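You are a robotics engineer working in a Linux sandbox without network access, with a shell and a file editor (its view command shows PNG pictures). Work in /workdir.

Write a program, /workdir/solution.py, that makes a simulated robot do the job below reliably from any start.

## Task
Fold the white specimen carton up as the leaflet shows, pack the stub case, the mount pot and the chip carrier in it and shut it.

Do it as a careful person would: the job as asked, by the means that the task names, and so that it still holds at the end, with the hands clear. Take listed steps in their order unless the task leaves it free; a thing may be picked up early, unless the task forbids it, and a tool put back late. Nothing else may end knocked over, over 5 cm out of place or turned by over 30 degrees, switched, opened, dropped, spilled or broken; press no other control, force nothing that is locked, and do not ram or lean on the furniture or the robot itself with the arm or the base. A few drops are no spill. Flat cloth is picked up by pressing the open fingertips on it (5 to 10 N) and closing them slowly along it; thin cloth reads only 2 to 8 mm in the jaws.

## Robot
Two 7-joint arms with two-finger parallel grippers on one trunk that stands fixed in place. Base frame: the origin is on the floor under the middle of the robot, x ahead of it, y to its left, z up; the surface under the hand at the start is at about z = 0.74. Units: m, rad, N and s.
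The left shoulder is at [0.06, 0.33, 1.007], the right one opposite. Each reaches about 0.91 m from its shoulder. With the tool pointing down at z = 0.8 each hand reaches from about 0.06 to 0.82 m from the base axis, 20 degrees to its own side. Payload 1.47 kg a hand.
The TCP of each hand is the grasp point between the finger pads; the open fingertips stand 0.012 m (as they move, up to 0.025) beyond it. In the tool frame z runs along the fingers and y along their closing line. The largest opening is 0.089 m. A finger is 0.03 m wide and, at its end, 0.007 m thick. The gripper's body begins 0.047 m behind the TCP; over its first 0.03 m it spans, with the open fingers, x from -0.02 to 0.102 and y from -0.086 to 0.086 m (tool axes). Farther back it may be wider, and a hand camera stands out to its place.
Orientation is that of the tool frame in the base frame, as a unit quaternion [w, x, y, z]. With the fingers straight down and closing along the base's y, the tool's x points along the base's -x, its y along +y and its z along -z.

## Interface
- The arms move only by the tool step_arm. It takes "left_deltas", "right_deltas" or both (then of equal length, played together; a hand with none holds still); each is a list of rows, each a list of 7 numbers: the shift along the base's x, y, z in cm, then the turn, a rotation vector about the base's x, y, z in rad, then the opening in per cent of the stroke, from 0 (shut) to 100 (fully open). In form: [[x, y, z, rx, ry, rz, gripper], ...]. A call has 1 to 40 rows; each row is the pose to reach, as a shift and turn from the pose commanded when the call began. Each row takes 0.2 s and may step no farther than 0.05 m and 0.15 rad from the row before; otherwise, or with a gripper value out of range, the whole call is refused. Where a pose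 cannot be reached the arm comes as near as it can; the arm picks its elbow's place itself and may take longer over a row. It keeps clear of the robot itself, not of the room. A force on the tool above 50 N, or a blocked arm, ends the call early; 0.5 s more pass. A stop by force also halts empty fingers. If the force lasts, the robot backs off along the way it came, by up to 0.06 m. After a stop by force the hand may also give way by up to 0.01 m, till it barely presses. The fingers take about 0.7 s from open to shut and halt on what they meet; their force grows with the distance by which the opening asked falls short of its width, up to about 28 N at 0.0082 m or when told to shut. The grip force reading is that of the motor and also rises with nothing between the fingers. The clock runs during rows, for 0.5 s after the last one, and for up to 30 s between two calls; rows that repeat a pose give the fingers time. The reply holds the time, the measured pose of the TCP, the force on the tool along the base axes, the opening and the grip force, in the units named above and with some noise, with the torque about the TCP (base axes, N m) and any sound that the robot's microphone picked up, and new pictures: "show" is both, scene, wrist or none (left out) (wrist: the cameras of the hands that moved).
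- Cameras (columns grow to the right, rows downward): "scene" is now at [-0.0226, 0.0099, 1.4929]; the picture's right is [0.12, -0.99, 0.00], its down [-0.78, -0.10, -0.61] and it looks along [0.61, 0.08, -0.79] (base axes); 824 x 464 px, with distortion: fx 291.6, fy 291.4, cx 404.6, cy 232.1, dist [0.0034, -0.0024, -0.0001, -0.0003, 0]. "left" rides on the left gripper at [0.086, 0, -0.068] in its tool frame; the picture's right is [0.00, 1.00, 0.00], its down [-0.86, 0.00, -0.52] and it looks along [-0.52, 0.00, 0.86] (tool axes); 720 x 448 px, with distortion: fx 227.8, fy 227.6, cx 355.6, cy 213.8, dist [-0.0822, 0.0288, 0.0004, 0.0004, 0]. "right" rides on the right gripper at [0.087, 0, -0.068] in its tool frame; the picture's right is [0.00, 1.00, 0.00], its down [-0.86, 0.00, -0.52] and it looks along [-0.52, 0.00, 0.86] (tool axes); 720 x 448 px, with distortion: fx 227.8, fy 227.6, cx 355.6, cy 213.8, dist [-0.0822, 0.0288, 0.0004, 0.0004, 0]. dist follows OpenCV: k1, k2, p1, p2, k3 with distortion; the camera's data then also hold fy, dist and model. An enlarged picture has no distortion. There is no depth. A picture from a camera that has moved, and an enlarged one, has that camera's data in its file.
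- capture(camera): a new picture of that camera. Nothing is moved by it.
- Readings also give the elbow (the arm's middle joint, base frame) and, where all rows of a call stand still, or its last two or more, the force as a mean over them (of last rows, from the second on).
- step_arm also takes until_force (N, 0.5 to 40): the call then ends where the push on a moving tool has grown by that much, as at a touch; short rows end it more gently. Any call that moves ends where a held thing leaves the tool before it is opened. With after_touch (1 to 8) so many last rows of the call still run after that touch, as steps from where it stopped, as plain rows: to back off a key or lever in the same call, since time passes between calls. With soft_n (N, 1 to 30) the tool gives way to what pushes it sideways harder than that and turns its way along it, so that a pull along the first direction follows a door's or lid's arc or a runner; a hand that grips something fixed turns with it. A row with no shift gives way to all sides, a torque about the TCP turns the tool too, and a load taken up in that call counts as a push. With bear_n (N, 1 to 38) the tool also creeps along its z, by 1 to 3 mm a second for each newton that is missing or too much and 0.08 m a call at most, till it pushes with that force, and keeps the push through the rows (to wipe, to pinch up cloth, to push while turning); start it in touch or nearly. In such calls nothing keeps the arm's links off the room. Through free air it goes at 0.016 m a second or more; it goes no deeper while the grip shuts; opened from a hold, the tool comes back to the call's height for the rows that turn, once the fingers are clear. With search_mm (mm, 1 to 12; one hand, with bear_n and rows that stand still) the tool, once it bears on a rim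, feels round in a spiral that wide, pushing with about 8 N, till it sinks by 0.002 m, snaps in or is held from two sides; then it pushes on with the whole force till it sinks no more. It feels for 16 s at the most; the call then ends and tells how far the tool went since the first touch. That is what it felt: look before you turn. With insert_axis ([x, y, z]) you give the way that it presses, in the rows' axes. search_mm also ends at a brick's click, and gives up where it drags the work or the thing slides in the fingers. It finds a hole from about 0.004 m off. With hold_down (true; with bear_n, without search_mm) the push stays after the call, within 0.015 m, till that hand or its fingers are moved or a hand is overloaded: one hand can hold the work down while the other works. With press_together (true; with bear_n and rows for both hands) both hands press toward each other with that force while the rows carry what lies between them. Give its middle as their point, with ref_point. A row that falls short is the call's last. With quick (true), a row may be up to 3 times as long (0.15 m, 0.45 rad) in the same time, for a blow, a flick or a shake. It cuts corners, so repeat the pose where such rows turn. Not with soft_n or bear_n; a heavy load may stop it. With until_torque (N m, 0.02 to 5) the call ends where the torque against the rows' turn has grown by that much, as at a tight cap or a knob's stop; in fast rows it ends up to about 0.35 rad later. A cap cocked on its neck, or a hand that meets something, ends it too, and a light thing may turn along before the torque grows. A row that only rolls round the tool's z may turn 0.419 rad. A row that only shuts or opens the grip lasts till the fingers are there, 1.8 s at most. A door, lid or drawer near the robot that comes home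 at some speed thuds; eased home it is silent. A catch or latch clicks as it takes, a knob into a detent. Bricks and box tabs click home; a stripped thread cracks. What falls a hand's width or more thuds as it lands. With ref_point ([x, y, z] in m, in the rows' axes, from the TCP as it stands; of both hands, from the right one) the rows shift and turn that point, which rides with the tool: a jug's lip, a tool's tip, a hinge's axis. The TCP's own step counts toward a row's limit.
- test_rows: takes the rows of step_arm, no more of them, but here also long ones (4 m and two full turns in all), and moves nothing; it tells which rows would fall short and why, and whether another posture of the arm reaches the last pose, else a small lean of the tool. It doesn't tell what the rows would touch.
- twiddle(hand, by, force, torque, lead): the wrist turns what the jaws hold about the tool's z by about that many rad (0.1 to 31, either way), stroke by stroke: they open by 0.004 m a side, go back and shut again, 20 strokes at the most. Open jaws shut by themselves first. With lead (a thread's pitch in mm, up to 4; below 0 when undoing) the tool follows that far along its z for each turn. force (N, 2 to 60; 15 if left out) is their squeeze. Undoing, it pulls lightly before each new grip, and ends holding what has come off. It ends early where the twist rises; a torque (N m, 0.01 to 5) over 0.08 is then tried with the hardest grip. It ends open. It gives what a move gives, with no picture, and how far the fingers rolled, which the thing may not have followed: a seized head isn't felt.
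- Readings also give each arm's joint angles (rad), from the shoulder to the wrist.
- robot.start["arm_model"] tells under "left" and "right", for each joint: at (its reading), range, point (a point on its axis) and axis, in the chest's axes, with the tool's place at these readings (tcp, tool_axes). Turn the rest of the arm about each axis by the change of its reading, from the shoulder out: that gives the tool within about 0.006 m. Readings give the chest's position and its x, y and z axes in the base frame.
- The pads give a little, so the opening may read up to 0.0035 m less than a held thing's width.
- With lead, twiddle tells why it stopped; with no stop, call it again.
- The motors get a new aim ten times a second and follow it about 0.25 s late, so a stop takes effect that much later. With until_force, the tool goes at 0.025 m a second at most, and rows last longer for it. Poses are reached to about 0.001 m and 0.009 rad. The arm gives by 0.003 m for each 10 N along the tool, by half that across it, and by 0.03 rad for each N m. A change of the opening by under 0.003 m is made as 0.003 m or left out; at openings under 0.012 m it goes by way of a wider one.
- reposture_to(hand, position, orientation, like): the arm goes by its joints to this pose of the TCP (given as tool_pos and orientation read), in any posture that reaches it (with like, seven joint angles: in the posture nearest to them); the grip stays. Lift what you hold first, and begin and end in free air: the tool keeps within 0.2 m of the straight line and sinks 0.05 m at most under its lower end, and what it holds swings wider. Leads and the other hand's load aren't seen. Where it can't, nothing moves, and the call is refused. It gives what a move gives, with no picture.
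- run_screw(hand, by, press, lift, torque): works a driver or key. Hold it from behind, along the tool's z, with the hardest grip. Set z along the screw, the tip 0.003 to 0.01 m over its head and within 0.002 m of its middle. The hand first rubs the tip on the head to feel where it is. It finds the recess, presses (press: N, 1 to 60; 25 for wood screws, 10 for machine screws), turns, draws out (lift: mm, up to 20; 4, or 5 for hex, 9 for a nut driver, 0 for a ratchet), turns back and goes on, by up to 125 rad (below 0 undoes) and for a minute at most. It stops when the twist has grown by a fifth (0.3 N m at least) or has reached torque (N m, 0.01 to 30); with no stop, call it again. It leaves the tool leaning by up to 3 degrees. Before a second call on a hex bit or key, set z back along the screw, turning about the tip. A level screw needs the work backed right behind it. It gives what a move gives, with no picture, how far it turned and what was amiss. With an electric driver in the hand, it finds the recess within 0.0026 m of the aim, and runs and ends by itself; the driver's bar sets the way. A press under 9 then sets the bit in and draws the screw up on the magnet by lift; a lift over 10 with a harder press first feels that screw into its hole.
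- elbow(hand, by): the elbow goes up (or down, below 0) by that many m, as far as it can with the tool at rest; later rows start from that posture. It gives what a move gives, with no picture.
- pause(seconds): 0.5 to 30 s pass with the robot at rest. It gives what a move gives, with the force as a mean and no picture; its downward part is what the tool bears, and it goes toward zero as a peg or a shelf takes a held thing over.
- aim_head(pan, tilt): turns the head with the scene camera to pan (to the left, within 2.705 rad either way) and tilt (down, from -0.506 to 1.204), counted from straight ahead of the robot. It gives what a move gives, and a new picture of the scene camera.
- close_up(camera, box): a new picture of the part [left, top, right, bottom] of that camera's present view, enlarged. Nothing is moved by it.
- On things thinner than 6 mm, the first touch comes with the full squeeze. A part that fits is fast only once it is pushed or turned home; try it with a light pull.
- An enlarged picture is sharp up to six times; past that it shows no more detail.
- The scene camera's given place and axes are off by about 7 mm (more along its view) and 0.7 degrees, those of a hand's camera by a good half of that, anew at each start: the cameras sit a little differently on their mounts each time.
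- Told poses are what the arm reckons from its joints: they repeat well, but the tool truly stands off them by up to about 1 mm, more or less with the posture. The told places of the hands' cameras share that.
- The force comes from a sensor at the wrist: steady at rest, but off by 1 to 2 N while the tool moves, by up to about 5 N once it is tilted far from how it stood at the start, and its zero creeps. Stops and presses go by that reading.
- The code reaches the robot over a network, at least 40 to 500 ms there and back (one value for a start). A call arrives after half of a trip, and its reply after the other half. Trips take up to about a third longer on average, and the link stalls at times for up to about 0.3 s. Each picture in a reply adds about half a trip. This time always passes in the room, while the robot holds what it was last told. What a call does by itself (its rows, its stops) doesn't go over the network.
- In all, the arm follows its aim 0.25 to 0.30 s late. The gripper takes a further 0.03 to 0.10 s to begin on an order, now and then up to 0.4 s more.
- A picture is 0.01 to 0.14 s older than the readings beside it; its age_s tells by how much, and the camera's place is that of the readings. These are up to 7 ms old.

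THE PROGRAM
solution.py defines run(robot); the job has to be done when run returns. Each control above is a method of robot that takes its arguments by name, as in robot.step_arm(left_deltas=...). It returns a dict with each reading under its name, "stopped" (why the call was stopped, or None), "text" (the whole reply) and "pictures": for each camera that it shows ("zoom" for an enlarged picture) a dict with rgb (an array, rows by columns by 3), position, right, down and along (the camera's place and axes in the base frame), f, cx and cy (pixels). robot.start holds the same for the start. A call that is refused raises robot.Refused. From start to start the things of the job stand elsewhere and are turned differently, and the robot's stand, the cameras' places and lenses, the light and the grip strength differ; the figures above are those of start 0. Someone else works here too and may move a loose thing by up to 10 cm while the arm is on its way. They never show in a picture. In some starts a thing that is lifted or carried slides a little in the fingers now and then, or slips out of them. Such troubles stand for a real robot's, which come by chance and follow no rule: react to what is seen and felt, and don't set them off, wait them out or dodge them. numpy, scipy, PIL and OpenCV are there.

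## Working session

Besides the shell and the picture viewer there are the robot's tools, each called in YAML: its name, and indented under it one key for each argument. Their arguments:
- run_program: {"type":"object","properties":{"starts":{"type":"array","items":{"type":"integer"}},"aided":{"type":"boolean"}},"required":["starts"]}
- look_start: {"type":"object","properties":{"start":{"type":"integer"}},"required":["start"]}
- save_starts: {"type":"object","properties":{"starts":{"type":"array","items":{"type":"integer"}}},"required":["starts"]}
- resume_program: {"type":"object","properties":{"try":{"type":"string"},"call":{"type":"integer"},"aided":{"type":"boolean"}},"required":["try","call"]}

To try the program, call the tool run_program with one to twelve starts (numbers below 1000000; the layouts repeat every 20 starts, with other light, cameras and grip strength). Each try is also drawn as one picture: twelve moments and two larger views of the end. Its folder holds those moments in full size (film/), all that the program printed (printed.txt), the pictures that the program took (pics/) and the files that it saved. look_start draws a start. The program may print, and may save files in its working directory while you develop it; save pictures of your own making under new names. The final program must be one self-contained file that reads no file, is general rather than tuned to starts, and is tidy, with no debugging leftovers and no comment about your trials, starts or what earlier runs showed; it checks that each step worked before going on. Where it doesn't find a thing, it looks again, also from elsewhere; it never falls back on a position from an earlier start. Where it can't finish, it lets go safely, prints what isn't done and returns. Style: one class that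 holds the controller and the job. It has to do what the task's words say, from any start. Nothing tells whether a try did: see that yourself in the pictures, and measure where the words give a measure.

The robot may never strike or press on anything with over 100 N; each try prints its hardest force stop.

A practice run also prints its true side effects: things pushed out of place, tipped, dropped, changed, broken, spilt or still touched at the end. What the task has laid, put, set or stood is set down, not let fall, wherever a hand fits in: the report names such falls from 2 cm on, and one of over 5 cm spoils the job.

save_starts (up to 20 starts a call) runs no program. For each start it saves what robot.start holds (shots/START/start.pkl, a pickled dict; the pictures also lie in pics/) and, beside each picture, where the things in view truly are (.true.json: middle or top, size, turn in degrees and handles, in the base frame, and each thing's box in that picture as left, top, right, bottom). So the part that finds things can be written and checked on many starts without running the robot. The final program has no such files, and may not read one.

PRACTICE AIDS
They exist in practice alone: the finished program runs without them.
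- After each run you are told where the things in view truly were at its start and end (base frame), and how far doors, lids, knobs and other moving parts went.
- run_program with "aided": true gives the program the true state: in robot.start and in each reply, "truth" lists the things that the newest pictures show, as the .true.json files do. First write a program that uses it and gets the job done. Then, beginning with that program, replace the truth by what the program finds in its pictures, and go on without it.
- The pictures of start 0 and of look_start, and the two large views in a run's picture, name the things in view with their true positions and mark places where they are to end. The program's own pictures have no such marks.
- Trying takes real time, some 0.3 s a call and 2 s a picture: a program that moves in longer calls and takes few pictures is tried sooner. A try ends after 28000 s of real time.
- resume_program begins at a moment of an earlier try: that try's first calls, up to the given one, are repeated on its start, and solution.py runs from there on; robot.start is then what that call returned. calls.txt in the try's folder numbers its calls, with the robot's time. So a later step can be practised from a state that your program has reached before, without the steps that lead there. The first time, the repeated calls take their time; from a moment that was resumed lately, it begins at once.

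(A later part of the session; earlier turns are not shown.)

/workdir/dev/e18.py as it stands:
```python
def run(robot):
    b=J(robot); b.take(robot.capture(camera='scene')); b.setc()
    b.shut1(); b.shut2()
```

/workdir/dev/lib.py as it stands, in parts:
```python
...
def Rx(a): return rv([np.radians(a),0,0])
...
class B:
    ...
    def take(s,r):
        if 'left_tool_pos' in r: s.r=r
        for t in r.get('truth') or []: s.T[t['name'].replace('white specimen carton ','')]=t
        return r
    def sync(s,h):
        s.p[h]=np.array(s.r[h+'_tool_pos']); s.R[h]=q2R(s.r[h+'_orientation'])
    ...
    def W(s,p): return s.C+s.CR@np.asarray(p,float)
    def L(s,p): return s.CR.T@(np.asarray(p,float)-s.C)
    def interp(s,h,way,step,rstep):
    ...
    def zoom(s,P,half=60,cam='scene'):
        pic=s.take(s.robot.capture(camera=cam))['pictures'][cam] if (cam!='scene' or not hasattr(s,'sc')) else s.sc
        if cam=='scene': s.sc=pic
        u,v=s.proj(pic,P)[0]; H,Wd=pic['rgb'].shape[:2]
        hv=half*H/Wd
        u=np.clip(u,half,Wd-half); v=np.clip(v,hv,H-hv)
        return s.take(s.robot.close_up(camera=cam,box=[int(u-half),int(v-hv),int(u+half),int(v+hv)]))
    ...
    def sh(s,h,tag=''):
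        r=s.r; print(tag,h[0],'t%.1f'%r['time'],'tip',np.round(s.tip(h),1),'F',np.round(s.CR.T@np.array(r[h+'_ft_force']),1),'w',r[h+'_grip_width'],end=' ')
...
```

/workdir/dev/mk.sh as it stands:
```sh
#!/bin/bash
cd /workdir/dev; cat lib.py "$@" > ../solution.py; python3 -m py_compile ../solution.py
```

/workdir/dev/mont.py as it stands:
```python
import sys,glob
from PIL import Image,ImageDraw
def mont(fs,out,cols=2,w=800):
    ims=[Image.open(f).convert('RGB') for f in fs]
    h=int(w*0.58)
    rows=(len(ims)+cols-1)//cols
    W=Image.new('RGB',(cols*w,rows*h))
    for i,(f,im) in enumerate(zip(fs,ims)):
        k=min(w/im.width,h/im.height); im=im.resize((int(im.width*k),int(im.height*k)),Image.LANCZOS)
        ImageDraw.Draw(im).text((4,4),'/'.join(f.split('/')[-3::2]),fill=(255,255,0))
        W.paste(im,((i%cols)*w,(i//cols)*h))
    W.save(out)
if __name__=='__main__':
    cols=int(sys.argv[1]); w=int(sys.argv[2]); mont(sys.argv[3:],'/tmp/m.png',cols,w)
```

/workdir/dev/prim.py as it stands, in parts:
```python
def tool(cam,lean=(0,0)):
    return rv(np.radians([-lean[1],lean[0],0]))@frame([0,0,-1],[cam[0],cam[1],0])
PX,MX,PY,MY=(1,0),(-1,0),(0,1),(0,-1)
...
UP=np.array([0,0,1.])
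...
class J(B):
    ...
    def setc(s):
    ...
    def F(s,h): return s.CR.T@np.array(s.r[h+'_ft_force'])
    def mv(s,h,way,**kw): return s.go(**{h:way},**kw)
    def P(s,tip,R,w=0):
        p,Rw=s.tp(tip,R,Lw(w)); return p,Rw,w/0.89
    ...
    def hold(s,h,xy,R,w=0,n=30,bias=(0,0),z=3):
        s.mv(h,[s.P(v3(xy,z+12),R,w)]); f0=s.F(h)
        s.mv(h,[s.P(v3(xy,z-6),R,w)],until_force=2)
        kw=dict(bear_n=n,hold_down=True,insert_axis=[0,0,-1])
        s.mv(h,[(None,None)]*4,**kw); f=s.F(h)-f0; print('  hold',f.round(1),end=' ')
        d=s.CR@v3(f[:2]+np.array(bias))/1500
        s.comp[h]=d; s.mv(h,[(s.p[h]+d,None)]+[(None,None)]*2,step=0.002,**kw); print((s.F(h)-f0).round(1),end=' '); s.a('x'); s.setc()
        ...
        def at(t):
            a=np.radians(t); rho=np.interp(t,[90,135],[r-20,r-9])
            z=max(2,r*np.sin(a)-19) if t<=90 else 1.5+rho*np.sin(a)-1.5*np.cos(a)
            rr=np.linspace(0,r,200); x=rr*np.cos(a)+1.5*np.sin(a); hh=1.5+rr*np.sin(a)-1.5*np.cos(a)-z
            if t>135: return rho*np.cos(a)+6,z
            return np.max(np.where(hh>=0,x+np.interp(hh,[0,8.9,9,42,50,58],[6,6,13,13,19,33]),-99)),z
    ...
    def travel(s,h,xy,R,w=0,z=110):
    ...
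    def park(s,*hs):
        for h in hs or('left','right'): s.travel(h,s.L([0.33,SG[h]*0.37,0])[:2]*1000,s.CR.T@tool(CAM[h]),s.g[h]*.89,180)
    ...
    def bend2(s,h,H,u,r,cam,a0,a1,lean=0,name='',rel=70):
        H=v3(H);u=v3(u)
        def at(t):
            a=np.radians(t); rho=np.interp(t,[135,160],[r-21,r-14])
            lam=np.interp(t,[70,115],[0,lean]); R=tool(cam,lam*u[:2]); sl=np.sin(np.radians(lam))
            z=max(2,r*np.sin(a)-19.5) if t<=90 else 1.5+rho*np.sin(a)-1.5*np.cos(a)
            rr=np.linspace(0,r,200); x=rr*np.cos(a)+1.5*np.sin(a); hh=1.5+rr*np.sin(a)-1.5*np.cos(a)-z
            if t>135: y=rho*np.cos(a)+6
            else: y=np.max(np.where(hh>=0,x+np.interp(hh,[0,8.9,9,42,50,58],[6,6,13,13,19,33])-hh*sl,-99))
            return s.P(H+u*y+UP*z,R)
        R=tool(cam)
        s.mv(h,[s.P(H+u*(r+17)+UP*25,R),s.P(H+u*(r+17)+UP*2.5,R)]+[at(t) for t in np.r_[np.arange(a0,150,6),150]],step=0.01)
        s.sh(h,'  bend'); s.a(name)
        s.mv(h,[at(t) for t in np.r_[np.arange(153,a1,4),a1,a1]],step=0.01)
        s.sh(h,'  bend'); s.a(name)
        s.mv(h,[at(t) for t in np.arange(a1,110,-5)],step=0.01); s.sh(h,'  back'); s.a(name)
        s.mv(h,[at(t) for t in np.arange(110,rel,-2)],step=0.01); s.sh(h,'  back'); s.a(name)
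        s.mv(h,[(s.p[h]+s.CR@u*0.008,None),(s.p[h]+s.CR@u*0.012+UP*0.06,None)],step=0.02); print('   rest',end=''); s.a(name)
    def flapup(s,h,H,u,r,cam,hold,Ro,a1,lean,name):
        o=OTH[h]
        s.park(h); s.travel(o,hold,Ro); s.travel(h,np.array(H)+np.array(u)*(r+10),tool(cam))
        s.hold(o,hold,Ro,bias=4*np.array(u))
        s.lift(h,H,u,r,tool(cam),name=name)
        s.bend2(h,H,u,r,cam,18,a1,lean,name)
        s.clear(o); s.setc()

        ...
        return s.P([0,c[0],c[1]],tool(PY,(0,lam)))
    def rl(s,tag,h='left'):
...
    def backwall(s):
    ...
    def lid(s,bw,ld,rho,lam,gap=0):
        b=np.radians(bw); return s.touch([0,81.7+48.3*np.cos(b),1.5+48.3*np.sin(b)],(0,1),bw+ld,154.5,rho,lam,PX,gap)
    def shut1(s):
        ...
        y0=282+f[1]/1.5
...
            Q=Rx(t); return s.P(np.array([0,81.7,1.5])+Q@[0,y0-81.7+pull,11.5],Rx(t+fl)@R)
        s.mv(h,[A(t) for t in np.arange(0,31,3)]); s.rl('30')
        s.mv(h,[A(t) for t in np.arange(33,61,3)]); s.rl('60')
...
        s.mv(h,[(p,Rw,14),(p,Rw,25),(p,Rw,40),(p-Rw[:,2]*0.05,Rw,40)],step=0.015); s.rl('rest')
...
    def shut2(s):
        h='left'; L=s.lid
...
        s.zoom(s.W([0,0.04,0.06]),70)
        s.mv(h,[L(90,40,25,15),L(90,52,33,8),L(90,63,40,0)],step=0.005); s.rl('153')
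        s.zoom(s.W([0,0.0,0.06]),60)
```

resume_program:
  try: "032_start0"
  call: 210
  aided: true

```text
start 0: the program ran to its end; ended at 572 s after 22 calls; force stops 0; side effects: post box front is still touched; post box roll is still touched; post box lid is still touched; picture: runs/035_start0/film.png
truly, at the start (base frame, m): white specimen carton middle [0.503, -0.01, 0.741], turned 0.0 degrees; stub case middle [0.767, 0.145, 0.75], turned -102.0 degrees; white specimen carton inside top [0.503, -0.008, 0.743], turned 0.0 degrees; mount pot middle [0.737, -0.027, 0.75], turned -111.0 degrees; chip carrier middle [0.727, -0.148, 0.749], turned 54.0 degrees; white specimen carton inner wall middle [0.503, -0.17, 0.741], turned to 0.0 degrees (shut 90.0, open 0.0); white specimen carton wall top middle [0.503, -0.143, 0.741], turned to 0.0 degrees (shut 90.0, open 0.0); white specimen carton front wall middle [0.503, -0.116, 0.741], turned to -0.0 degrees (shut 90.0, open 0.0); white specimen carton left front ear middle [0.398, -0.117, 0.741], turned to -0.0 degrees (shut 90.0, open 0.0); white specimen carton right front ear middle [0.609, -0.117, 0.741], turned to -0.0 degrees (shut 90.0, open 0.0); white specimen carton left side middle [0.397, -0.01, 0.741], turned to -0.0 degrees (shut 90.0, open 0.0); white specimen carton right side middle [0.609, -0.01, 0.741], turned to -0.0 degrees (shut 90.0, open 0.0); white specimen carton left lid wing middle [0.407, 0.199, 0.741], turned to 0.0 degrees (shut 90.0, open 0.0); white specimen carton lid middle [0.503, 0.196, 0.741], turned to 0.0 degrees (shut 90.0, open 0.0); white specimen carton left back ear middle [0.398, 0.095, 0.741], turned to 0.0 degrees (shut 90.0, open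 0.0); white specimen carton lid flap middle [0.503, 0.292, 0.741], turned to -0.0 degrees (shut 90.0, open 0.0)
truly, at the end (base frame, m): white specimen carton middle [0.515, -0.017, 0.741], turned -1.0 degrees; stub case middle [0.767, 0.145, 0.75], turned -102.0 degrees; white specimen carton inside top [0.515, -0.015, 0.743], turned -1.0 degrees; mount pot middle [0.737, -0.027, 0.75], turned -111.0 degrees; chip carrier middle [0.727, -0.148, 0.749], turned 54.0 degrees; white specimen carton wall top middle [0.514, -0.095, 0.789], turned to 90.1 degrees (shut 90.0, open 0.0); white specimen carton lid middle [0.516, 0.026, 0.817], turned to 98.2 degrees (shut 90.0, open 0.0); white specimen carton front wall middle [0.513, -0.098, 0.766], turned to 90.5 degrees (shut 90.0, open 0.0); white specimen carton inner wall middle [0.514, -0.091, 0.766], turned to 89.1 degrees (shut 90.0, open 0.0); white specimen carton lid flap middle [0.514, -0.049, 0.836], turned to 93.2 degrees (shut 90.0, open 0.0); white specimen carton left front ear middle [0.461, -0.094, 0.766], turned to 90.1 degrees (shut 90.0, open 0.0); white specimen carton left lid wing middle [0.442, 0.016, 0.802], turned to 101.0 degrees (shut 90.0, open 0.0); white specimen carton back wall middle [0.517, 0.079, 0.761], turned to 52.9 degrees (shut 90.0, open 0.0); white specimen carton right lid wing middle [0.589, 0.013, 0.803], turned to 102.3 degrees (shut 90.0, open 0.0); white specimen carton left back ear middle [0.439, 0.036, 0.766], turned to 169.0 degrees (shut 90.0, open 0.0); white specimen carton right back ear middle [0.592, 0.033, 0.766], turned to 168.0 degrees (shut 90.0, open 0.0)
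truly, parts that move: white specimen carton inner wall turns from 90 (shut) to 0 (open) degrees: 0 at the start, 0 to 89.3 on the way, 89.1 at the end; white specimen carton wall top turns from 90 (shut) to 0 (open) degrees: 0 at the start, 0 to 90.1 on the way, 90.1 at the end; white specimen carton front wall turns from 90 (shut) to 0 (open) degrees: -0 at the start, -0 to 90.5 on the way, 90.5 at the end; white specimen carton left front ear turns from 90 (shut) to 0 (open) degrees: -0 at the start, -0 to 90.1 on the way, 90.1 at the end; white specimen carton right front ear turns from 90 (shut) to 0 (open) degrees: -0 at the start, -0 to 90.9 on the way, 90.1 at the end; white specimen carton left side turns from 90 (shut) to 0 (open) degrees: -0 at the start, -0 to 89.3 on the way, 89.3 at the end; white specimen carton right side turns from 90 (shut) to 0 (open) degrees: -0 at the start, -0 to 89.3 on the way, 89.3 at the end; white specimen carton left lid wing turns from 90 (shut) to 0 (open) degrees: 0 at the start, 0 to 101 on the way, 101 at the end
  hold [-9.6 -2.3 25. ] [ 1.5  1.8 24. ] | [0. 0. 2.] 0.0 0 
pinch l t541.4 tip [  0.6 282.1  13.2] F [ 0.4  0.4 -0.1] w 0.0027 | [-0. -0.  2.] 0.0 0 bw=-0 lid=0.1 lf=90 llw=88.8 rlw=91.9 lbe=94.2 rbe=94.9
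[ 0.4  0.1 -0.3]
30 l t544.6 tip [  0.2 253.6 113.7] F [-1.5  2.   1. ] w 0.0031 | [-0. -0.  7.] 0.0 4 bw=-0 lid=12.5 lf=90.7 llw=88.8 rlw=91.9 lbe=94.2 rbe=94.9
60 l t547.6 tip [ -0.1 174.1 183.7] F [-0.2 -0.   1.9] w 0.0031 | [-0.  1.  4.] 0.0 2 bw=-0 lid=14.3 lf=87.8 llw=88.8 rlw=91.9 lbe=94.2 rbe=94.9
35 l t550.1 tip [  0.2 240.7 127.2] F [ 1.  -1.1  0.2] w 0.0027 | [-0. -0.  4.] 0.0 2 bw=28.4 lid=4.5 lf=95.1 llw=88.8 rlw=91.9 lbe=94.2 rbe=94.9
rest l t553.0 tip [ -0.1 208.6 165.4] F [-0.5 -0.5  0.8] w 0.0359 | [-0.  1.  2.] 0.0 0 bw=28.4 lid=-1.8 lf=93.1 llw=88.8 rlw=91.9 lbe=94.2 rbe=94.9
under l t559.2 tip [  2.3 274.8  23.8] F [ 1.4 12.   2.1] w 0.0 | [ 1. -4.  1.] 0.0 0 bw=28.4 lid=-2.4 lf=127.4 llw=88.8 rlw=91.9 lbe=94.2 rbe=94.9
74 l t563.7 tip [  1.5 153.4 154.5] F [1.5 2.3 3.1] w 0.0 | [ 1. -4.  1.] -1.0 0 bw=20.7 lid=58.3 lf=93.6 llw=88.8 rlw=91.9 lbe=94.2 rbe=94.9
110 l t567.4 tip [ 7.9 95.7 82.5] F [-7.6 23.  28.6] w 0.0 | [ 1. -5.  1.] -1.0 0 bw=33.1 lid=80.8 lf=93.4 llw=88.7 rlw=91.9 lbe=99.8 rbe=100.4
153 l t571.5 tip [ 0.8 48.6 72.5] F [0.9 1.5 1.5] w 0.0 | [ 2. -8.  1.] -1.0 0 bw=52.9 lid=98.1 lf=93.2 llw=101 rlw=102.3 lbe=169 rbe=105.2
```

```bash
cd /workdir/dev
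python3 - <<'E'
s=open('prim.py').read()
s=s.replace("""    def rl(s,tag,h='left'): s.sh(h,tag); s.a('bw','lid','lf','llw','rlw','lbe','rbe')""",
"""    def rl(s,tag,h='left'):
        s.sh(h,tag); fr={t['name'].replace('white specimen carton ','') for t in s.r.get('truth') or []}
        if 'lid' in fr: p=s.L(s.T['lid']['pivot'])*1000; print('BW=%.0f'%np.degrees(np.arctan2(p[2]-1.5,p[1]-81.7)),end='')
        s.a(*[a for a,n in(('lid','lid'),('lf','lid flap'),('llw','left lid wing'),('rlw','right lid wing'),('lbe','left back ear'),('rbe','right back ear'),('bw','back wall')) if n in fr],'x')""")
a=s.index("        def A(t,pull=3.5,fl=0):"); b=s.index("    def shut2(s):")
s=s[:a]+'''        def A(t,pull=5.5,fl=0):
            Q=Rx(t); return s.P(np.array([0,81.7,1.5])+Q@[0,y0-81.7+pull,11.5],Rx(t+fl)@R)
        s.mv(h,[A(t) for t in np.arange(0,31,3)]); s.rl('30')
        s.mv(h,[A(t) for t in np.arange(33,61,3)]); s.rl('60')
        s.mv(h,[A(t,np.interp(t,[20,60],[1,4]),4) for t in np.arange(57,17,-3)]); s.rl('18')
        p,Rw,g=A(18,1,4)
        s.mv(h,[(p,Rw,14),(p,Rw,25),(p,Rw,40),(p-Rw[:,2]*0.05,Rw,40)],step=0.015); s.rl('rest')
        R=tool(PX,(0,45)); s.mv(h,[s.P([0,300,130],tool(PX)),s.P([0,315,100],tool(PX,(0,25))),s.P([0,315,40],R)])
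        s.mv(h,[s.P([0,300,7],R),s.P([0,270,7],R),s.lid(12,0,135,45)],step=0.012); s.rl('under')
'''+s[b:]
s=s.replace("s.mv(h,[L(22,0,135,45),L(30,0,135,45),L(38,6,135,45),L(46,14,130,45),L(52,22,120,45)],step=0.012); s.rl('74')",
"s.mv(h,[L(20,0,135,45),L(27,3,135,45),L(35,8,135,45)],step=0.012); s.rl('43')\n        s.mv(h,[L(44,14,130,45),L(52,22,120,45)],step=0.012); s.rl('74')")
s=s.replace("s.mv(h,[L(60,28,95,42),L(70,28,60,37),L(80,25,30,30),L(88,22,15,25)],step=0.01); s.rl('110')",
"s.mv(h,[L(60,28,95,42),L(70,28,60,37)],step=0.01); s.rl('98')\n        s.mv(h,[L(80,25,30,30),L(88,22,15,25)],step=0.01); s.rl('110')")
open('prim.py','w').write(s)
E
./mk.sh prim.py e18.py
```

```text
(no output)
```

resume_program:
  try: "032_start0"
  call: 210
  aided: true

```text
start 0: the program ran to its end; ended at 574 s after 24 calls; force stops 0; side effects: post box front is still touched; post box roll is still touched; post box lid is still touched; picture: runs/036_start0/film.png
truly, at the start (base frame, m): white specimen carton middle [0.503, -0.01, 0.741], turned 0.0 degrees; stub case middle [0.767, 0.145, 0.75], turned -102.0 degrees; white specimen carton inside top [0.503, -0.008, 0.743], turned 0.0 degrees; mount pot middle [0.737, -0.027, 0.75], turned -111.0 degrees; chip carrier middle [0.727, -0.148, 0.749], turned 54.0 degrees; white specimen carton inner wall middle [0.503, -0.17, 0.741], turned to 0.0 degrees (shut 90.0, open 0.0); white specimen carton wall top middle [0.503, -0.143, 0.741], turned to 0.0 degrees (shut 90.0, open 0.0); white specimen carton front wall middle [0.503, -0.116, 0.741], turned to -0.0 degrees (shut 90.0, open 0.0); white specimen carton left front ear middle [0.398, -0.117, 0.741], turned to -0.0 degrees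 (shut 90.0, open 0.0); white specimen carton right front ear middle [0.609, -0.117, 0.741], turned to -0.0 degrees (shut 90.0, open 0.0); white specimen carton left side middle [0.397, -0.01, 0.741], turned to -0.0 degrees (shut 90.0, open 0.0); white specimen carton right side middle [0.609, -0.01, 0.741], turned to -0.0 degrees (shut 90.0, open 0.0); white specimen carton left lid wing middle [0.407, 0.199, 0.741], turned to 0.0 degrees (shut 90.0, open 0.0); white specimen carton lid middle [0.503, 0.196, 0.741], turned to 0.0 degrees (shut 90.0, open 0.0); white specimen carton left back ear middle [0.398, 0.095, 0.741], turned to 0.0 degrees (shut 90.0, open 0.0); white specimen carton lid flap middle [0.503, 0.292, 0.741], turned to -0.0 degrees (shut 90.0, open 0.0)
truly, at the end (base frame, m): white specimen carton middle [0.514, -0.008, 0.742], turned 0.0 degrees; stub case middle [0.767, 0.145, 0.75], turned -102.0 degrees; white specimen carton inside top [0.514, -0.007, 0.744], turned 0.0 degrees; mount pot middle [0.737, -0.027, 0.75], turned -111.0 degrees; chip carrier middle [0.727, -0.148, 0.749], turned 54.0 degrees; white specimen carton wall top middle [0.513, -0.087, 0.79], turned to 89.9 degrees (shut 90.0, open 0.0); white specimen carton lid middle [0.514, 0.006, 0.829], turned to 58.6 degrees (shut 90.0, open 0.0); white specimen carton lid flap middle [0.513, -0.069, 0.85], turned to 93.1 degrees (shut 90.0, open 0.0); white specimen carton front wall middle [0.513, -0.09, 0.766], turned to 89.4 degrees (shut 90.0, open 0.0); white specimen carton inner wall middle [0.513, -0.083, 0.766], turned to 89.2 degrees (shut 90.0, open 0.0); white specimen carton left front ear middle [0.461, -0.087, 0.766], turned to 89.6 degrees (shut 90.0, open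 0.0); white specimen carton right front ear middle [0.566, -0.087, 0.766], turned to 89.6 degrees (shut 90.0, open 0.0); white specimen carton back wall middle [0.514, 0.073, 0.767], turned to 91.0 degrees (shut 90.0, open 0.0); white specimen carton right lid wing middle [0.59, -0.007, 0.815], turned to 91.9 degrees (shut 90.0, open 0.0); white specimen carton right back ear middle [0.569, 0.063, 0.767], turned to 102.7 degrees (shut 90.0, open 0.0); white specimen carton left back ear middle [0.459, 0.064, 0.767], turned to 102.6 degrees (shut 90.0, open 0.0)
truly, parts that move: white specimen carton inner wall turns from 90 (shut) to 0 (open) degrees: 0 at the start, 0 to 89.3 on the way, 89.2 at the end; white specimen carton wall top turns from 90 (shut) to 0 (open) degrees: 0 at the start, 0 to 89.9 on the way, 89.9 at the end; white specimen carton front wall turns from 90 (shut) to 0 (open) degrees: -0 at the start, -0 to 90.5 on the way, 89.4 at the end; white specimen carton left front ear turns from 90 (shut) to 0 (open) degrees: -0 at the start, -0 to 89.6 on the way, 89.6 at the end; white specimen carton right front ear turns from 90 (shut) to 0 (open) degrees: -0 at the start, -0 to 90.9 on the way, 89.6 at the end; white specimen carton left side turns from 90 (shut) to 0 (open) degrees: -0 at the start, -0 to 89.3 on the way, 89.2 at the end; white specimen carton right side turns from 90 (shut) to 0 (open) degrees: -0 at the start, -0 to 89.3 on the way, 89.2 at the end; white specimen carton left lid wing turns from 90 (shut) to 0 (open) degrees: 0 at the start, 0 to 88.8 on the way, 88.8 at the end
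  hold [-9.6 -2.8 25.1] [ 1.6  1.2 24.1] | [1. 0. 2.] 0.0 0 
pinch l t540.6 tip [  0.4 282.2  13.1] F [-1.6  0.6  0.5] w 0.0031 BW=1| [ 0. -0.  2.] 0.0 0 lid=0 lf=90.2 llw=88.8 rlw=91.9 lbe=94.2
[-1.6  0.3  0.4]
30 l t543.8 tip [  0.5 255.3 115. ] F [1.8 1.2 0.5] w 0.0031 BW=33| [0. 1. 9.] 0.0 5 lid=11.3 lf=91.3 llw=88.8 rlw=91.9 lbe=94.2
60 l t546.9 tip [  0.3 175.4 186. ] F [-1.3  0.2  2. ] w 0.0031 BW=53| [0. 1. 5.] 0.0 3 lid=14.3 lf=87.9 llw=88.8 rlw=91.9 lbe=94.2
18 l t550.6 tip [  0.1 269.1  75.2] F [-0.5 -0.7  0.4] w 0.0027 BW=18| [0. 1. 2.] 0.0 0 lid=0.4 lf=94.1 llw=88.8 rlw=91.9 bw=16.9
rest l t553.5 tip [ -0.2 250.7 121.8] F [-0.3  0.1  0.4] w 0.0359 BW=16| [0. 1. 2.] 0.0 0 lid=-0.3 lf=93.1 llw=88.8 rlw=91.9 lbe=94.2
under l t559.0 tip [  0.3 267.1  10.8] F [0.8 0.5 0.1] w 0.0 BW=15| [0. 1. 2.] 0.0 0 lid=-0.5 lf=93.1 llw=88.8 rlw=91.9 lbe=94.2
43 l t562.0 tip [  0.2 230.5 110.4] F [ 1.2  0.8 -0.3] w 0.0 BW=42| [0. 1. 5.] 0.0 3 lid=5.4 lf=93.1 llw=88.8 rlw=91.9 lbe=94.2
74 l t564.4 tip [  0.4 152.5 153.1] F [1.2 1.4 0.2] w 0.0 BW=65| [0. 1. 7.] 0.0 4 lid=10.6 lf=93.1 llw=88.8 rlw=91.9 bw=55.4
98 l t567.3 tip [ -0.   95.6 107.2] F [0.9 1.7 0.5] w 0.0 BW=81| [0. 1. 3.] 0.0 1 lid=8.7 lf=93.1 llw=88.8 rlw=91.9 lbe=94.2 rbe=94.9 bw=80.6
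110 l t569.4 tip [ 1.7 84.6 67.5] F [1.  3.4 2. ] w 0.0 BW=90| [0. 1. 2.] 0.0 0 lid=10.7 lf=93.1 llw=88.8 rlw=91.9 lbe=94.2 rbe=94.9 bw=90.7
153 l t573.4 tip [ 0.4 49.2 72.3] F [-0.3  2.8  1.5] w 0.0 BW=91| [0. 1. 2.] 0.0 1 lid=58.5 lf=93.1 rlw=91.9 lbe=102.6 rbe=102.7 bw=91
```

```bash
cd /workdir/dev
ls ../runs/036_start0/pics; tail -4 ../runs/036_start0/calls.txt; python3 mont.py 2 800 ../runs/036_start0/pics/*zoom.png
```

```text
261_scene.json
261_scene.png
282_scene.json
282_scene.png
283_zoom.json
283_zoom.png
285_zoom.json
285_zoom.png
231 569.8 s capture
232 570.3 s close_up
233 573.4 s step_arm
234 573.7 s close_up
```

View /tmp/m.png

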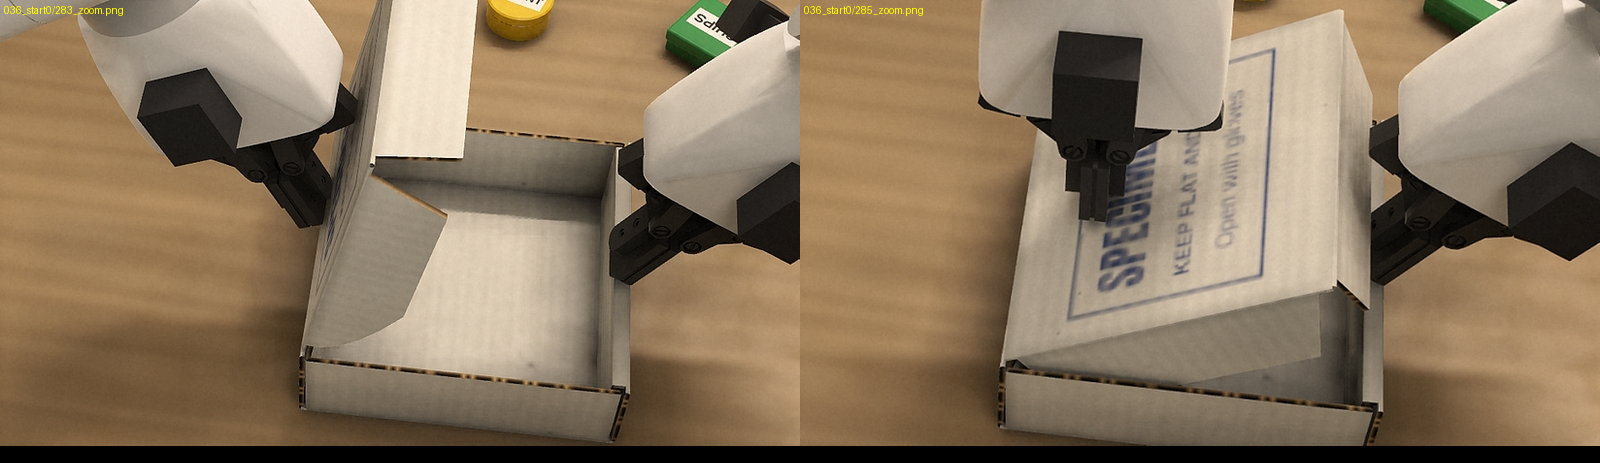

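```bash
cd /workdir/dev; cat > e19.py <<'E'
def run(robot):
    b=J(robot); b.take(robot.capture(camera='scene')); b.setc(); h='left'; L=b.lid; b.g['left']=b.g['right']=0
    p=b.p['right']; Y=b.CR[:,1]
    b.mv('right',[(p+UP*0.016,None),(p+UP*0.025-Y*0.015,None),(p+UP*0.05-Y*0.09,None)],step=0.008); b.rl('free')
    b.mv(h,[L(90,66,60,0),L(90,70,90,0),L(90,72,115,0)],step=0.005); b.rl('72')
    for a in (76,79,83,87,90):
        b.mv(h,[L(90,a,125,0)],step=0.003); b.rl('%d'%a)
    b.zoom(b.W([0,-0.02,0.05]),50)
    b.mv(h,[(None,None)]*6,bear_n=10,hold_down=True); b.rl('10N')
    b.mv(h,[(b.p[h]+UP*0.06,None)],step=0.002); b.sync(h); b.rl('up')
    b.park(); b.a(); b.zoom(b.W([0,0.0,0.05]),50)
E
./mk.sh prim.py e19.py
```

```text
(no output)
```

resume_program:
  try: "036_start0"
  call: 233
  aided: true

```text
start 0: the program ran to its end; ended at 609 s after 16 calls; force stops 0; side effects: none; picture: runs/037_start0/film.png
truly, at the start (base frame, m): white specimen carton middle [0.503, -0.01, 0.741], turned 0.0 degrees; stub case middle [0.767, 0.145, 0.75], turned -102.0 degrees; white specimen carton inside top [0.503, -0.008, 0.743], turned 0.0 degrees; mount pot middle [0.737, -0.027, 0.75], turned -111.0 degrees; chip carrier middle [0.727, -0.148, 0.749], turned 54.0 degrees; white specimen carton inner wall middle [0.503, -0.17, 0.741], turned to 0.0 degrees (shut 90.0, open 0.0); white specimen carton wall top middle [0.503, -0.143, 0.741], turned to 0.0 degrees (shut 90.0, open 0.0); white specimen carton front wall middle [0.503, -0.116, 0.741], turned to -0.0 degrees (shut 90.0, open 0.0); white specimen carton left front ear middle [0.398, -0.117, 0.741], turned to -0.0 degrees (shut 90.0, open 0.0); white specimen carton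 right front ear middle [0.609, -0.117, 0.741], turned to -0.0 degrees (shut 90.0, open 0.0); white specimen carton left side middle [0.397, -0.01, 0.741], turned to -0.0 degrees (shut 90.0, open 0.0); white specimen carton right side middle [0.609, -0.01, 0.741], turned to -0.0 degrees (shut 90.0, open 0.0); white specimen carton left lid wing middle [0.407, 0.199, 0.741], turned to 0.0 degrees (shut 90.0, open 0.0); white specimen carton lid middle [0.503, 0.196, 0.741], turned to 0.0 degrees (shut 90.0, open 0.0); white specimen carton left back ear middle [0.398, 0.095, 0.741], turned to 0.0 degrees (shut 90.0, open 0.0); white specimen carton lid flap middle [0.503, 0.292, 0.741], turned to -0.0 degrees (shut 90.0, open 0.0)
truly, at the end (base frame, m): white specimen carton middle [0.512, -0.186, 0.741], turned 0.0 degrees; stub case middle [0.767, 0.145, 0.75], turned -102.0 degrees; white specimen carton inside top [0.512, -0.184, 0.743], turned 0.0 degrees; mount pot middle [0.737, -0.027, 0.75], turned -111.0 degrees; chip carrier middle [0.727, -0.148, 0.749], turned 54.0 degrees; white specimen carton left front ear middle [0.46, -0.264, 0.766], turned to 89.6 degrees (shut 90.0, open 0.0); white specimen carton wall top middle [0.512, -0.264, 0.79], turned to 89.9 degrees (shut 90.0, open 0.0); white specimen carton front wall middle [0.512, -0.268, 0.766], turned to 89.4 degrees (shut 90.0, open 0.0); white specimen carton left side middle [0.43, -0.186, 0.766], turned to 89.2 degrees (shut 90.0, open 0.0); white specimen carton inner wall middle [0.512, -0.261, 0.766], turned to 89.3 degrees (shut 90.0, open 0.0); white specimen carton left lid wing middle [0.435, -0.072, 0.859], turned to 88.8 degrees (shut 90.0, open 0.0); white specimen carton left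 back ear middle [0.457, -0.11, 0.766], turned to 94.6 degrees (shut 90.0, open 0.0); white specimen carton lid flap middle [0.512, -0.057, 0.929], turned to 93.5 degrees (shut 90.0, open 0.0); white specimen carton right side middle [0.594, -0.186, 0.766], turned to 89.2 degrees (shut 90.0, open 0.0); white specimen carton lid middle [0.512, -0.055, 0.852], turned to 29.8 degrees (shut 90.0, open 0.0); white specimen carton back wall middle [0.512, -0.088, 0.759], turned to 47.4 degrees (shut 90.0, open 0.0)
truly, parts that move: white specimen carton inner wall turns from 90 (shut) to 0 (open) degrees: 0 at the start, 0 to 89.3 on the way, 89.3 at the end; white specimen carton wall top turns from 90 (shut) to 0 (open) degrees: 0 at the start, 0 to 89.9 on the way, 89.9 at the end; white specimen carton front wall turns from 90 (shut) to 0 (open) degrees: -0 at the start, -0 to 90.5 on the way, 89.4 at the end; white specimen carton left front ear turns from 90 (shut) to 0 (open) degrees: -0 at the start, -0 to 89.6 on the way, 89.6 at the end; white specimen carton right front ear turns from 90 (shut) to 0 (open) degrees: -0 at the start, -0 to 90.9 on the way, 89.6 at the end; white specimen carton left side turns from 90 (shut) to 0 (open) degrees: -0 at the start, -0 to 89.3 on the way, 89.2 at the end; white specimen carton right side turns from 90 (shut) to 0 (open) degrees: -0 at the start, -0 to 89.3 on the way, 89.2 at the end; white specimen carton left lid wing turns from 90 (shut) to 0 (open) degrees: 0 at the start, 0 to 88.8 on the way, 88.8 at the end
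free l t577.8 tip [ 1.  47.8 72.3] F [-0.   0.6  2. ] w 0.0 BW=93| [-1. -2.  1.] -1.0 0 lid=57.6 lf=93.1 llw=88.8 rlw=91.9 lbe=97.5 rbe=97.6 bw=90.8
72 l t582.3 tip [  0.4 -28.   88.1] F [-0.   0.5  0.5] w 0.0 BW=155| [  -1. -111.    1.] 0.0 0 lid=43.1 lf=93.1 llw=88.8 rlw=91.9 lbe=94.8 rbe=95.7 bw=77.9
76 l t584.2 tip [ -0.1 -40.3  82.5] F [-0.   0.5  0.6] w 0.0 BW=156| [  -1. -117.    1.] 0.0 0 lid=44.5 lf=93.1 llw=88.8 rlw=91.9 lbe=94.8 rbe=95.7 bw=79.9
79 l t585.6 tip [  0.3 -41.1  75.9] F [-0.1  0.8  1. ] w 0.0 BW=157| [  -1. -118.    1.] 0.0 0 lid=44.9 lf=93.1 llw=88.8 rlw=91.9 lbe=94.8 rbe=95.7 bw=82.1
83 l t587.4 tip [  0.7 -43.4  66.9] F [0.1 0.8 1.1] w 0.0 BW=158| [  -1. -119.    1.] 0.0 0 lid=45.3 lf=93.1 llw=88.8 rlw=91.9 lbe=94.7 rbe=95.7 bw=86.9
87 l t589.1 tip [  0.6 -44.4  60.4] F [-1.3  1.9  5.8] w 0.0 BW=158| [  -1. -120.    1.] 0.0 0 lid=46 lf=93 llw=88.8 rlw=91.9 lbe=94.7 rbe=95.7 bw=90.7
90 l t590.6 tip [  1.7 -45.2  60.2] F [-4.9  5.4 16.7] w 0.0 BW=159| [   0. -121.    1.] -1.0 0 lid=45.9 lf=93.8 llw=88.8 rlw=91.9 lbe=94.8 rbe=95.7 bw=90.7
10N l t593.8 tip [  2.  -44.3  59.3] F [-0.7  3.2  9.8] w 0.0 BW=159| [   0. -121.    1.] -1.0 0 lid=45.7 lf=94.7 llw=88.8 rlw=91.9 lbe=94.8 rbe=95.7 bw=90.7
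up l t600.9 tip [  0.3 -44.5 113.4] F [-0.1  0.6 -0.1] w 0.0 BW=165| [  -1. -178.    2.] 0.0 0 lid=36.1 lf=93.5 llw=88.8 rlw=91.9 lbe=94.6 bw=63.6
| [  -1. -178.    1.] 0.0 0 wt=89.9 lid=29.8 lf=93.5 fw=89.4 iw=89.3 rfe=89.6 bw=47.4 rlw=91.9 rbe=95.5 lbe=94.6 llw=88.8 rs=89.2 ls=89.2
```

```bash
cd /workdir/dev
cat > e19.py <<'E'
def run(robot):
    b=J(robot); b.take(robot.capture(camera='scene')); b.setc(); h='left'; L=b.lid; b.g['left']=b.g['right']=0
    Y=b.CR[:,1]; b.sh('right'); print()
    b.mv(h,[L(90,66,55,10),L(90,69,75,20),L(90,72,90,25)],step=0.005); b.rl('72')
    for a in (75,78,80):
        b.mv(h,[L(90,a,90,25)],step=0.003); b.rl('%d'%a)
    b.zoom(b.W([0,-0.04,0.05]),40)
    p=b.p['right']
    b.mv('right',[(p+UP*0.016,None),(p+UP*0.025-Y*0.015,None),(p+UP*0.05-Y*0.09,None)],step=0.008); b.rl('free')
    for a in (84,88,91):
        b.mv(h,[L(90,a,90,25)],step=0.003); b.rl('%d'%a)
    b.mv(h,[(None,None)]*6,bear_n=10,hold_down=True,insert_axis=[0,0,-1]); b.rl('10N')
    b.zoom(b.W([0,-0.02,0.05]),50)
    b.mv(h,[(b.p[h]+UP*0.06,None)],step=0.002); b.sync(h); b.rl('up')
    b.park(); b.a(); b.zoom(b.W([0,0.0,0.05]),50)
E
./mk.sh prim.py e19.py
```

```text
(no output)
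```

resume_program:
  try: "036_start0"
  call: 233
  aided: true

```text
start 0: the program ran to its end; ended at 609 s after 19 calls; force stops 0; side effects: none; picture: runs/038_start0/film.png
truly, at the start (base frame, m): white specimen carton middle [0.503, -0.01, 0.741], turned 0.0 degrees; stub case middle [0.767, 0.145, 0.75], turned -102.0 degrees; white specimen carton inside top [0.503, -0.008, 0.743], turned 0.0 degrees; mount pot middle [0.737, -0.027, 0.75], turned -111.0 degrees; chip carrier middle [0.727, -0.148, 0.749], turned 54.0 degrees; white specimen carton inner wall middle [0.503, -0.17, 0.741], turned to 0.0 degrees (shut 90.0, open 0.0); white specimen carton wall top middle [0.503, -0.143, 0.741], turned to 0.0 degrees (shut 90.0, open 0.0); white specimen carton front wall middle [0.503, -0.116, 0.741], turned to -0.0 degrees (shut 90.0, open 0.0); white specimen carton left front ear middle [0.398, -0.117, 0.741], turned to -0.0 degrees (shut 90.0, open 0.0); white specimen carton right front ear middle [0.609, -0.117, 0.741], turned to -0.0 degrees (shut 90.0, open 0.0); white specimen carton left side middle [0.397, -0.01, 0.741], turned to -0.0 degrees (shut 90.0, open 0.0); white specimen carton right side middle [0.609, -0.01, 0.741], turned to -0.0 degrees (shut 90.0, open 0.0); white specimen carton left lid wing middle [0.407, 0.199, 0.741], turned to 0.0 degrees (shut 90.0, open 0.0); white specimen carton lid middle [0.503, 0.196, 0.741], turned to 0.0 degrees (shut 90.0, open 0.0); white specimen carton left back ear middle [0.398, 0.095, 0.741], turned to 0.0 degrees (shut 90.0, open 0.0); white specimen carton lid flap middle [0.503, 0.292, 0.741], turned to -0.0 degrees (shut 90.0, open 0.0)
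truly, at the end (base frame, m): white specimen carton middle [0.513, -0.008, 0.741], turned -1.0 degrees; stub case middle [0.767, 0.145, 0.75], turned -102.0 degrees; white specimen carton inside top [0.513, -0.006, 0.743], turned -1.0 degrees; mount pot middle [0.737, -0.027, 0.75], turned -111.0 degrees; chip carrier middle [0.727, -0.148, 0.749], turned 54.0 degrees; white specimen carton left lid wing middle [0.436, 0.063, 0.85], turned to 88.7 degrees (shut 90.0, open 0.0); white specimen carton lid middle [0.514, 0.08, 0.852], turned to 55.5 degrees (shut 90.0, open 0.0); white specimen carton left front ear middle [0.459, -0.086, 0.766], turned to 89.6 degrees (shut 90.0, open 0.0); white specimen carton wall top middle [0.512, -0.087, 0.79], turned to 89.9 degrees (shut 90.0, open 0.0); white specimen carton left back ear middle [0.459, 0.072, 0.766], turned to 88.8 degrees (shut 90.0, open 0.0); white specimen carton front wall middle [0.512, -0.09, 0.766], turned to 89.4 degrees (shut 90.0, open 0.0); white specimen carton lid flap middle [0.513, 0.039, 0.919], turned to 92.5 degrees (shut 90.0, open 0.0); white specimen carton back wall middle [0.514, 0.088, 0.761], turned to 52.0 degrees (shut 90.0, open 0.0); white specimen carton inner wall middle [0.512, -0.083, 0.766], turned to 89.2 degrees (shut 90.0, open 0.0); new target middle [0.69, -0.42, 0.759], turned -90.0 degrees; white specimen carton right front ear middle [0.564, -0.087, 0.766], turned to 89.6 degrees (shut 90.0, open 0.0)
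truly, parts that move: white specimen carton inner wall turns from 90 (shut) to 0 (open) degrees: 0 at the start, 0 to 89.2 on the way, 89.2 at the end; white specimen carton wall top turns from 90 (shut) to 0 (open) degrees: 0 at the start, 0 to 89.9 on the way, 89.9 at the end; white specimen carton front wall turns from 90 (shut) to 0 (open) degrees: -0 at the start, -0 to 89.4 on the way, 89.4 at the end; white specimen carton left front ear turns from 90 (shut) to 0 (open) degrees: -0 at the start, -0 to 89.6 on the way, 89.6 at the end; white specimen carton right front ear turns from 90 (shut) to 0 (open) degrees: -0 at the start, -0 to 89.6 on the way, 89.6 at the end; white specimen carton left side turns from 90 (shut) to 0 (open) degrees: -0 at the start, -0 to 89.6 on the way, 89.6 at the end; white specimen carton right side turns from 90 (shut) to 0 (open) degrees: -0 at the start, -0 to 89.7 on the way, 89.7 at the end; white specimen carton left lid wing turns from 90 (shut) to 0 (open) degrees: 0 at the start, 0 to 88.8 on the way, 88.7 at the end
 r t573.4 tip [  0.2 -75.7  51.3] F [ 1.   1.1 24.9] w 0.0 
72 l t576.8 tip [ 0.1 -4.9 78.5] F [1. 2. 1.] w 0.0 BW=92| [0. 0. 2.] 0.0 0 lid=71.2 lf=102.4 llw=88.8 rlw=91.9 bw=91
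75 l t578.1 tip [-0.1 -5.8 74. ] F [0.9 1.9 1.8] w 0.0 BW=92| [0. 0. 2.] 0.0 0 lid=74.1 lf=102.6 llw=88.8 rlw=91.9 bw=90.9
78 l t579.4 tip [-0.2 -6.9 69.4] F [0.7 1.9 2.2] w 0.0 BW=92| [0. 0. 1.] 0.0 0 lid=77.1 lf=104.6 llw=88.8 rlw=91.9 bw=90.9
80 l t580.8 tip [-0.1 -7.2 67. ] F [-0.   2.7  3.6] w 0.0 BW=90| [0. 0. 1.] 0.0 0 lid=78.8 lf=107.4 llw=88.8 rlw=91.9 bw=90.8
free l t585.9 tip [ 0.6 -8.  65.3] F [0.4 0.7 0.7] w 0.0 BW=90| [-1.  0.  1.] -1.0 0 lid=80.6 lf=96.1 llw=88.8 rlw=91.9 lbe=94.9 rbe=95.9 bw=90.4
84 l t587.4 tip [ 0.6 -9.  58.1] F [0.4 0.9 0.7] w 0.0 BW=90| [-1.  0.  1.] -1.0 0 lid=85.3 lf=94.1 llw=88.8 rlw=91.9 lbe=94.9 rbe=95.9 bw=90.7
88 l t588.9 tip [ 0.8 -9.6 51.5] F [0.3 0.5 0.9] w 0.0 BW=90| [-1.  0.  1.] -1.0 0 lid=89.7 lf=92.9 llw=88.8 rlw=91.9 lbe=94.9 rbe=95.8 bw=90.6
91 l t590.2 tip [ 0.9 -9.6 48.4] F [-0.3  0.8  2.9] w 0.0 BW=90| [-1.  0.  1.] -1.0 0 lid=91.6 lf=92.9 llw=88.8 rlw=91.9 lbe=95 rbe=95.9 bw=90.7
10N l t592.4 tip [ 1.2 -9.8 47.2] F [-1.5  1.7  9.8] w 0.0 BW=90| [0. 0. 1.] -1.0 0 lid=91.8 lf=92.9 llw=88.8 rlw=91.9 lbe=95 rbe=95.9 bw=90.7
up l t599.9 tip [  0.4  -9.4 101.1] F [ 0.2  0.7 -0.2] w 0.0 BW=83| [-1.  0.  2.] -1.0 0 lid=68.2 lf=92.5 llw=88.8 rlw=91.9 rbe=90 bw=83.9
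| [-1.  0.  1.] -1.0 0 wt=89.9 lid=55.5 lf=92.5 fw=89.4 iw=89.2 rfe=89.6 bw=52 rlw=91.8 rbe=90 lbe=88.8 llw=88.7 rs=89.7 ls=89.6 lfe=89.6
```

```bash
cd /workdir/dev
awk '$2>448 && $2<470' ../runs/032_start0/calls.txt
python3 - <<'E'
s=open('prim.py').read()
s=s.replace("""[at(t) for t in np.r_[np.arange(a0,150,6),150]],step=0.01)
        s.sh(h,'  bend'); s.a(name)
        s.mv(h,[at(t) for t in np.r_[np.arange(153,a1,4),a1,a1]],step=0.01)
""","""[at(t) for t in np.r_[np.arange(a0,a1,6),a1,a1]],step=0.01)
""")
s+='''
    def shut3(s,f=66):
        h='left'; Ro=tool(MY,(0,-10)); R=tool(PX,(0,90-f)); Y=s.CR[:,1]; L=s.lid
        c=np.array([0,283,1.5])+13*np.array([0,np.cos(np.radians(f)),np.sin(np.radians(f))]); ax=R[:,2]
        s.travel(h,(c-ax*90)[:2],R,36,z=(c-ax*90)[2]); s.travel('right',(0,-84.5),Ro); s.hold('right',(0,-84.5),Ro,n=26,bias=(0,0),z=51); s.sh('right'); print()
        s.mv(h,[s.P(c-ax*6,R,36)]); f0=s.F(h)
        s.mv(h,[s.P(c,R,w) for w in (24,12,6,0,0,0)]); s.rl('pinch'); print((s.F(h)-f0).round(1))
        def A(t,pull=5.5,fl=0):
            Q=Rx(t); H=np.array([0,81.7,1.5]); return s.P(H+Q@(c-H+[0,pull,0]),Rx(t+fl)@R)
        s.mv(h,[A(t,3) for t in np.arange(0,61,3)]); s.rl('60')
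        s.mv(h,[A(t,np.interp(t,[20,60],[0,2]),0) for t in np.arange(57,17,-3)]); s.rl('18')
        p,Rw,g=A(18,0,0)
        s.mv(h,[(p,Rw,14),(p,Rw,25),(p,Rw,40),(p-Rw[:,2]*0.05,Rw,40)],step=0.015); s.rl('rest')
        R=tool(PX,(0,45)); s.mv(h,[s.P([0,320,130],tool(PX,(0,15))),s.P([0,330,100],tool(PX,(0,30))),s.P([0,325,40],R)])
        s.mv(h,[s.P([0,305,7],R),s.P([0,270,7],R),L(12,0,135,45)],step=0.012); s.rl('under')
        s.mv(h,[L(20,0,135,45),L(27,3,135,45),L(35,8,135,45),L(44,14,130,45),L(52,22,120,45)],step=0.012); s.rl('74')
        s.mv(h,[L(60,28,95,42),L(70,28,60,37),L(80,25,30,30),L(88,22,15,25)],step=0.01); s.rl('110')
        s.mv(h,[L(90,40,25,20),L(90,52,33,20)],step=0.005); s.rl('52')
        for a,rho in((60,40),(65,50),(70,60),(75,65),(80,70),(82,70)):
            s.mv(h,[L(90,a,rho,25)],step=0.004); s.rl('%d'%a)
        s.zoom(s.W([0,-0.04,0.05]),40)
        p=s.p['right']
        s.mv('right',[(p+UP*0.016,None),(p+UP*0.025-Y*0.015,None),(p+UP*0.05-Y*0.09,None)],step=0.008); s.rl('free')
        s.mv(h,[L(90,a,70,25) for a in (84,86,88,90,92)]); s.rl('92')
        s.mv(h,[(None,None)]*6,bear_n=10,hold_down=True,insert_axis=[0,0,-1]); s.rl('10N')
        s.mv(h,[(s.p[h]+UP*0.04,None)],step=0.002); s.sync(h); s.rl('up')
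'''
open('prim.py','w').write(s)
E
cat > e20.py <<'E'
def run(robot):
    b=J(robot); b.take(robot.capture(camera='scene')); b.setc()
    b.flapup('left',(0,283),(0,1),39,PX,(0,142),tool(PX,(0,-8)),148,25,'lf')
    b.park('right'); b.setc(); b.shut3()
    b.park(); b.a(); b.take(robot.pause(seconds=20)); b.a(); b.zoom(b.W([0,0.0,0.05]),50)
E
./mk.sh prim.py e20.py
```

```text
183 451.2 s step_arm
184 453.1 s step_arm
185 456.2 s step_arm
186 457.7 s step_arm
187 459.9 s reposture_to
188 461.8 s step_arm
189 464.3 s reposture_to
190 467.5 s reposture_to
191 469.0 s step_arm
```

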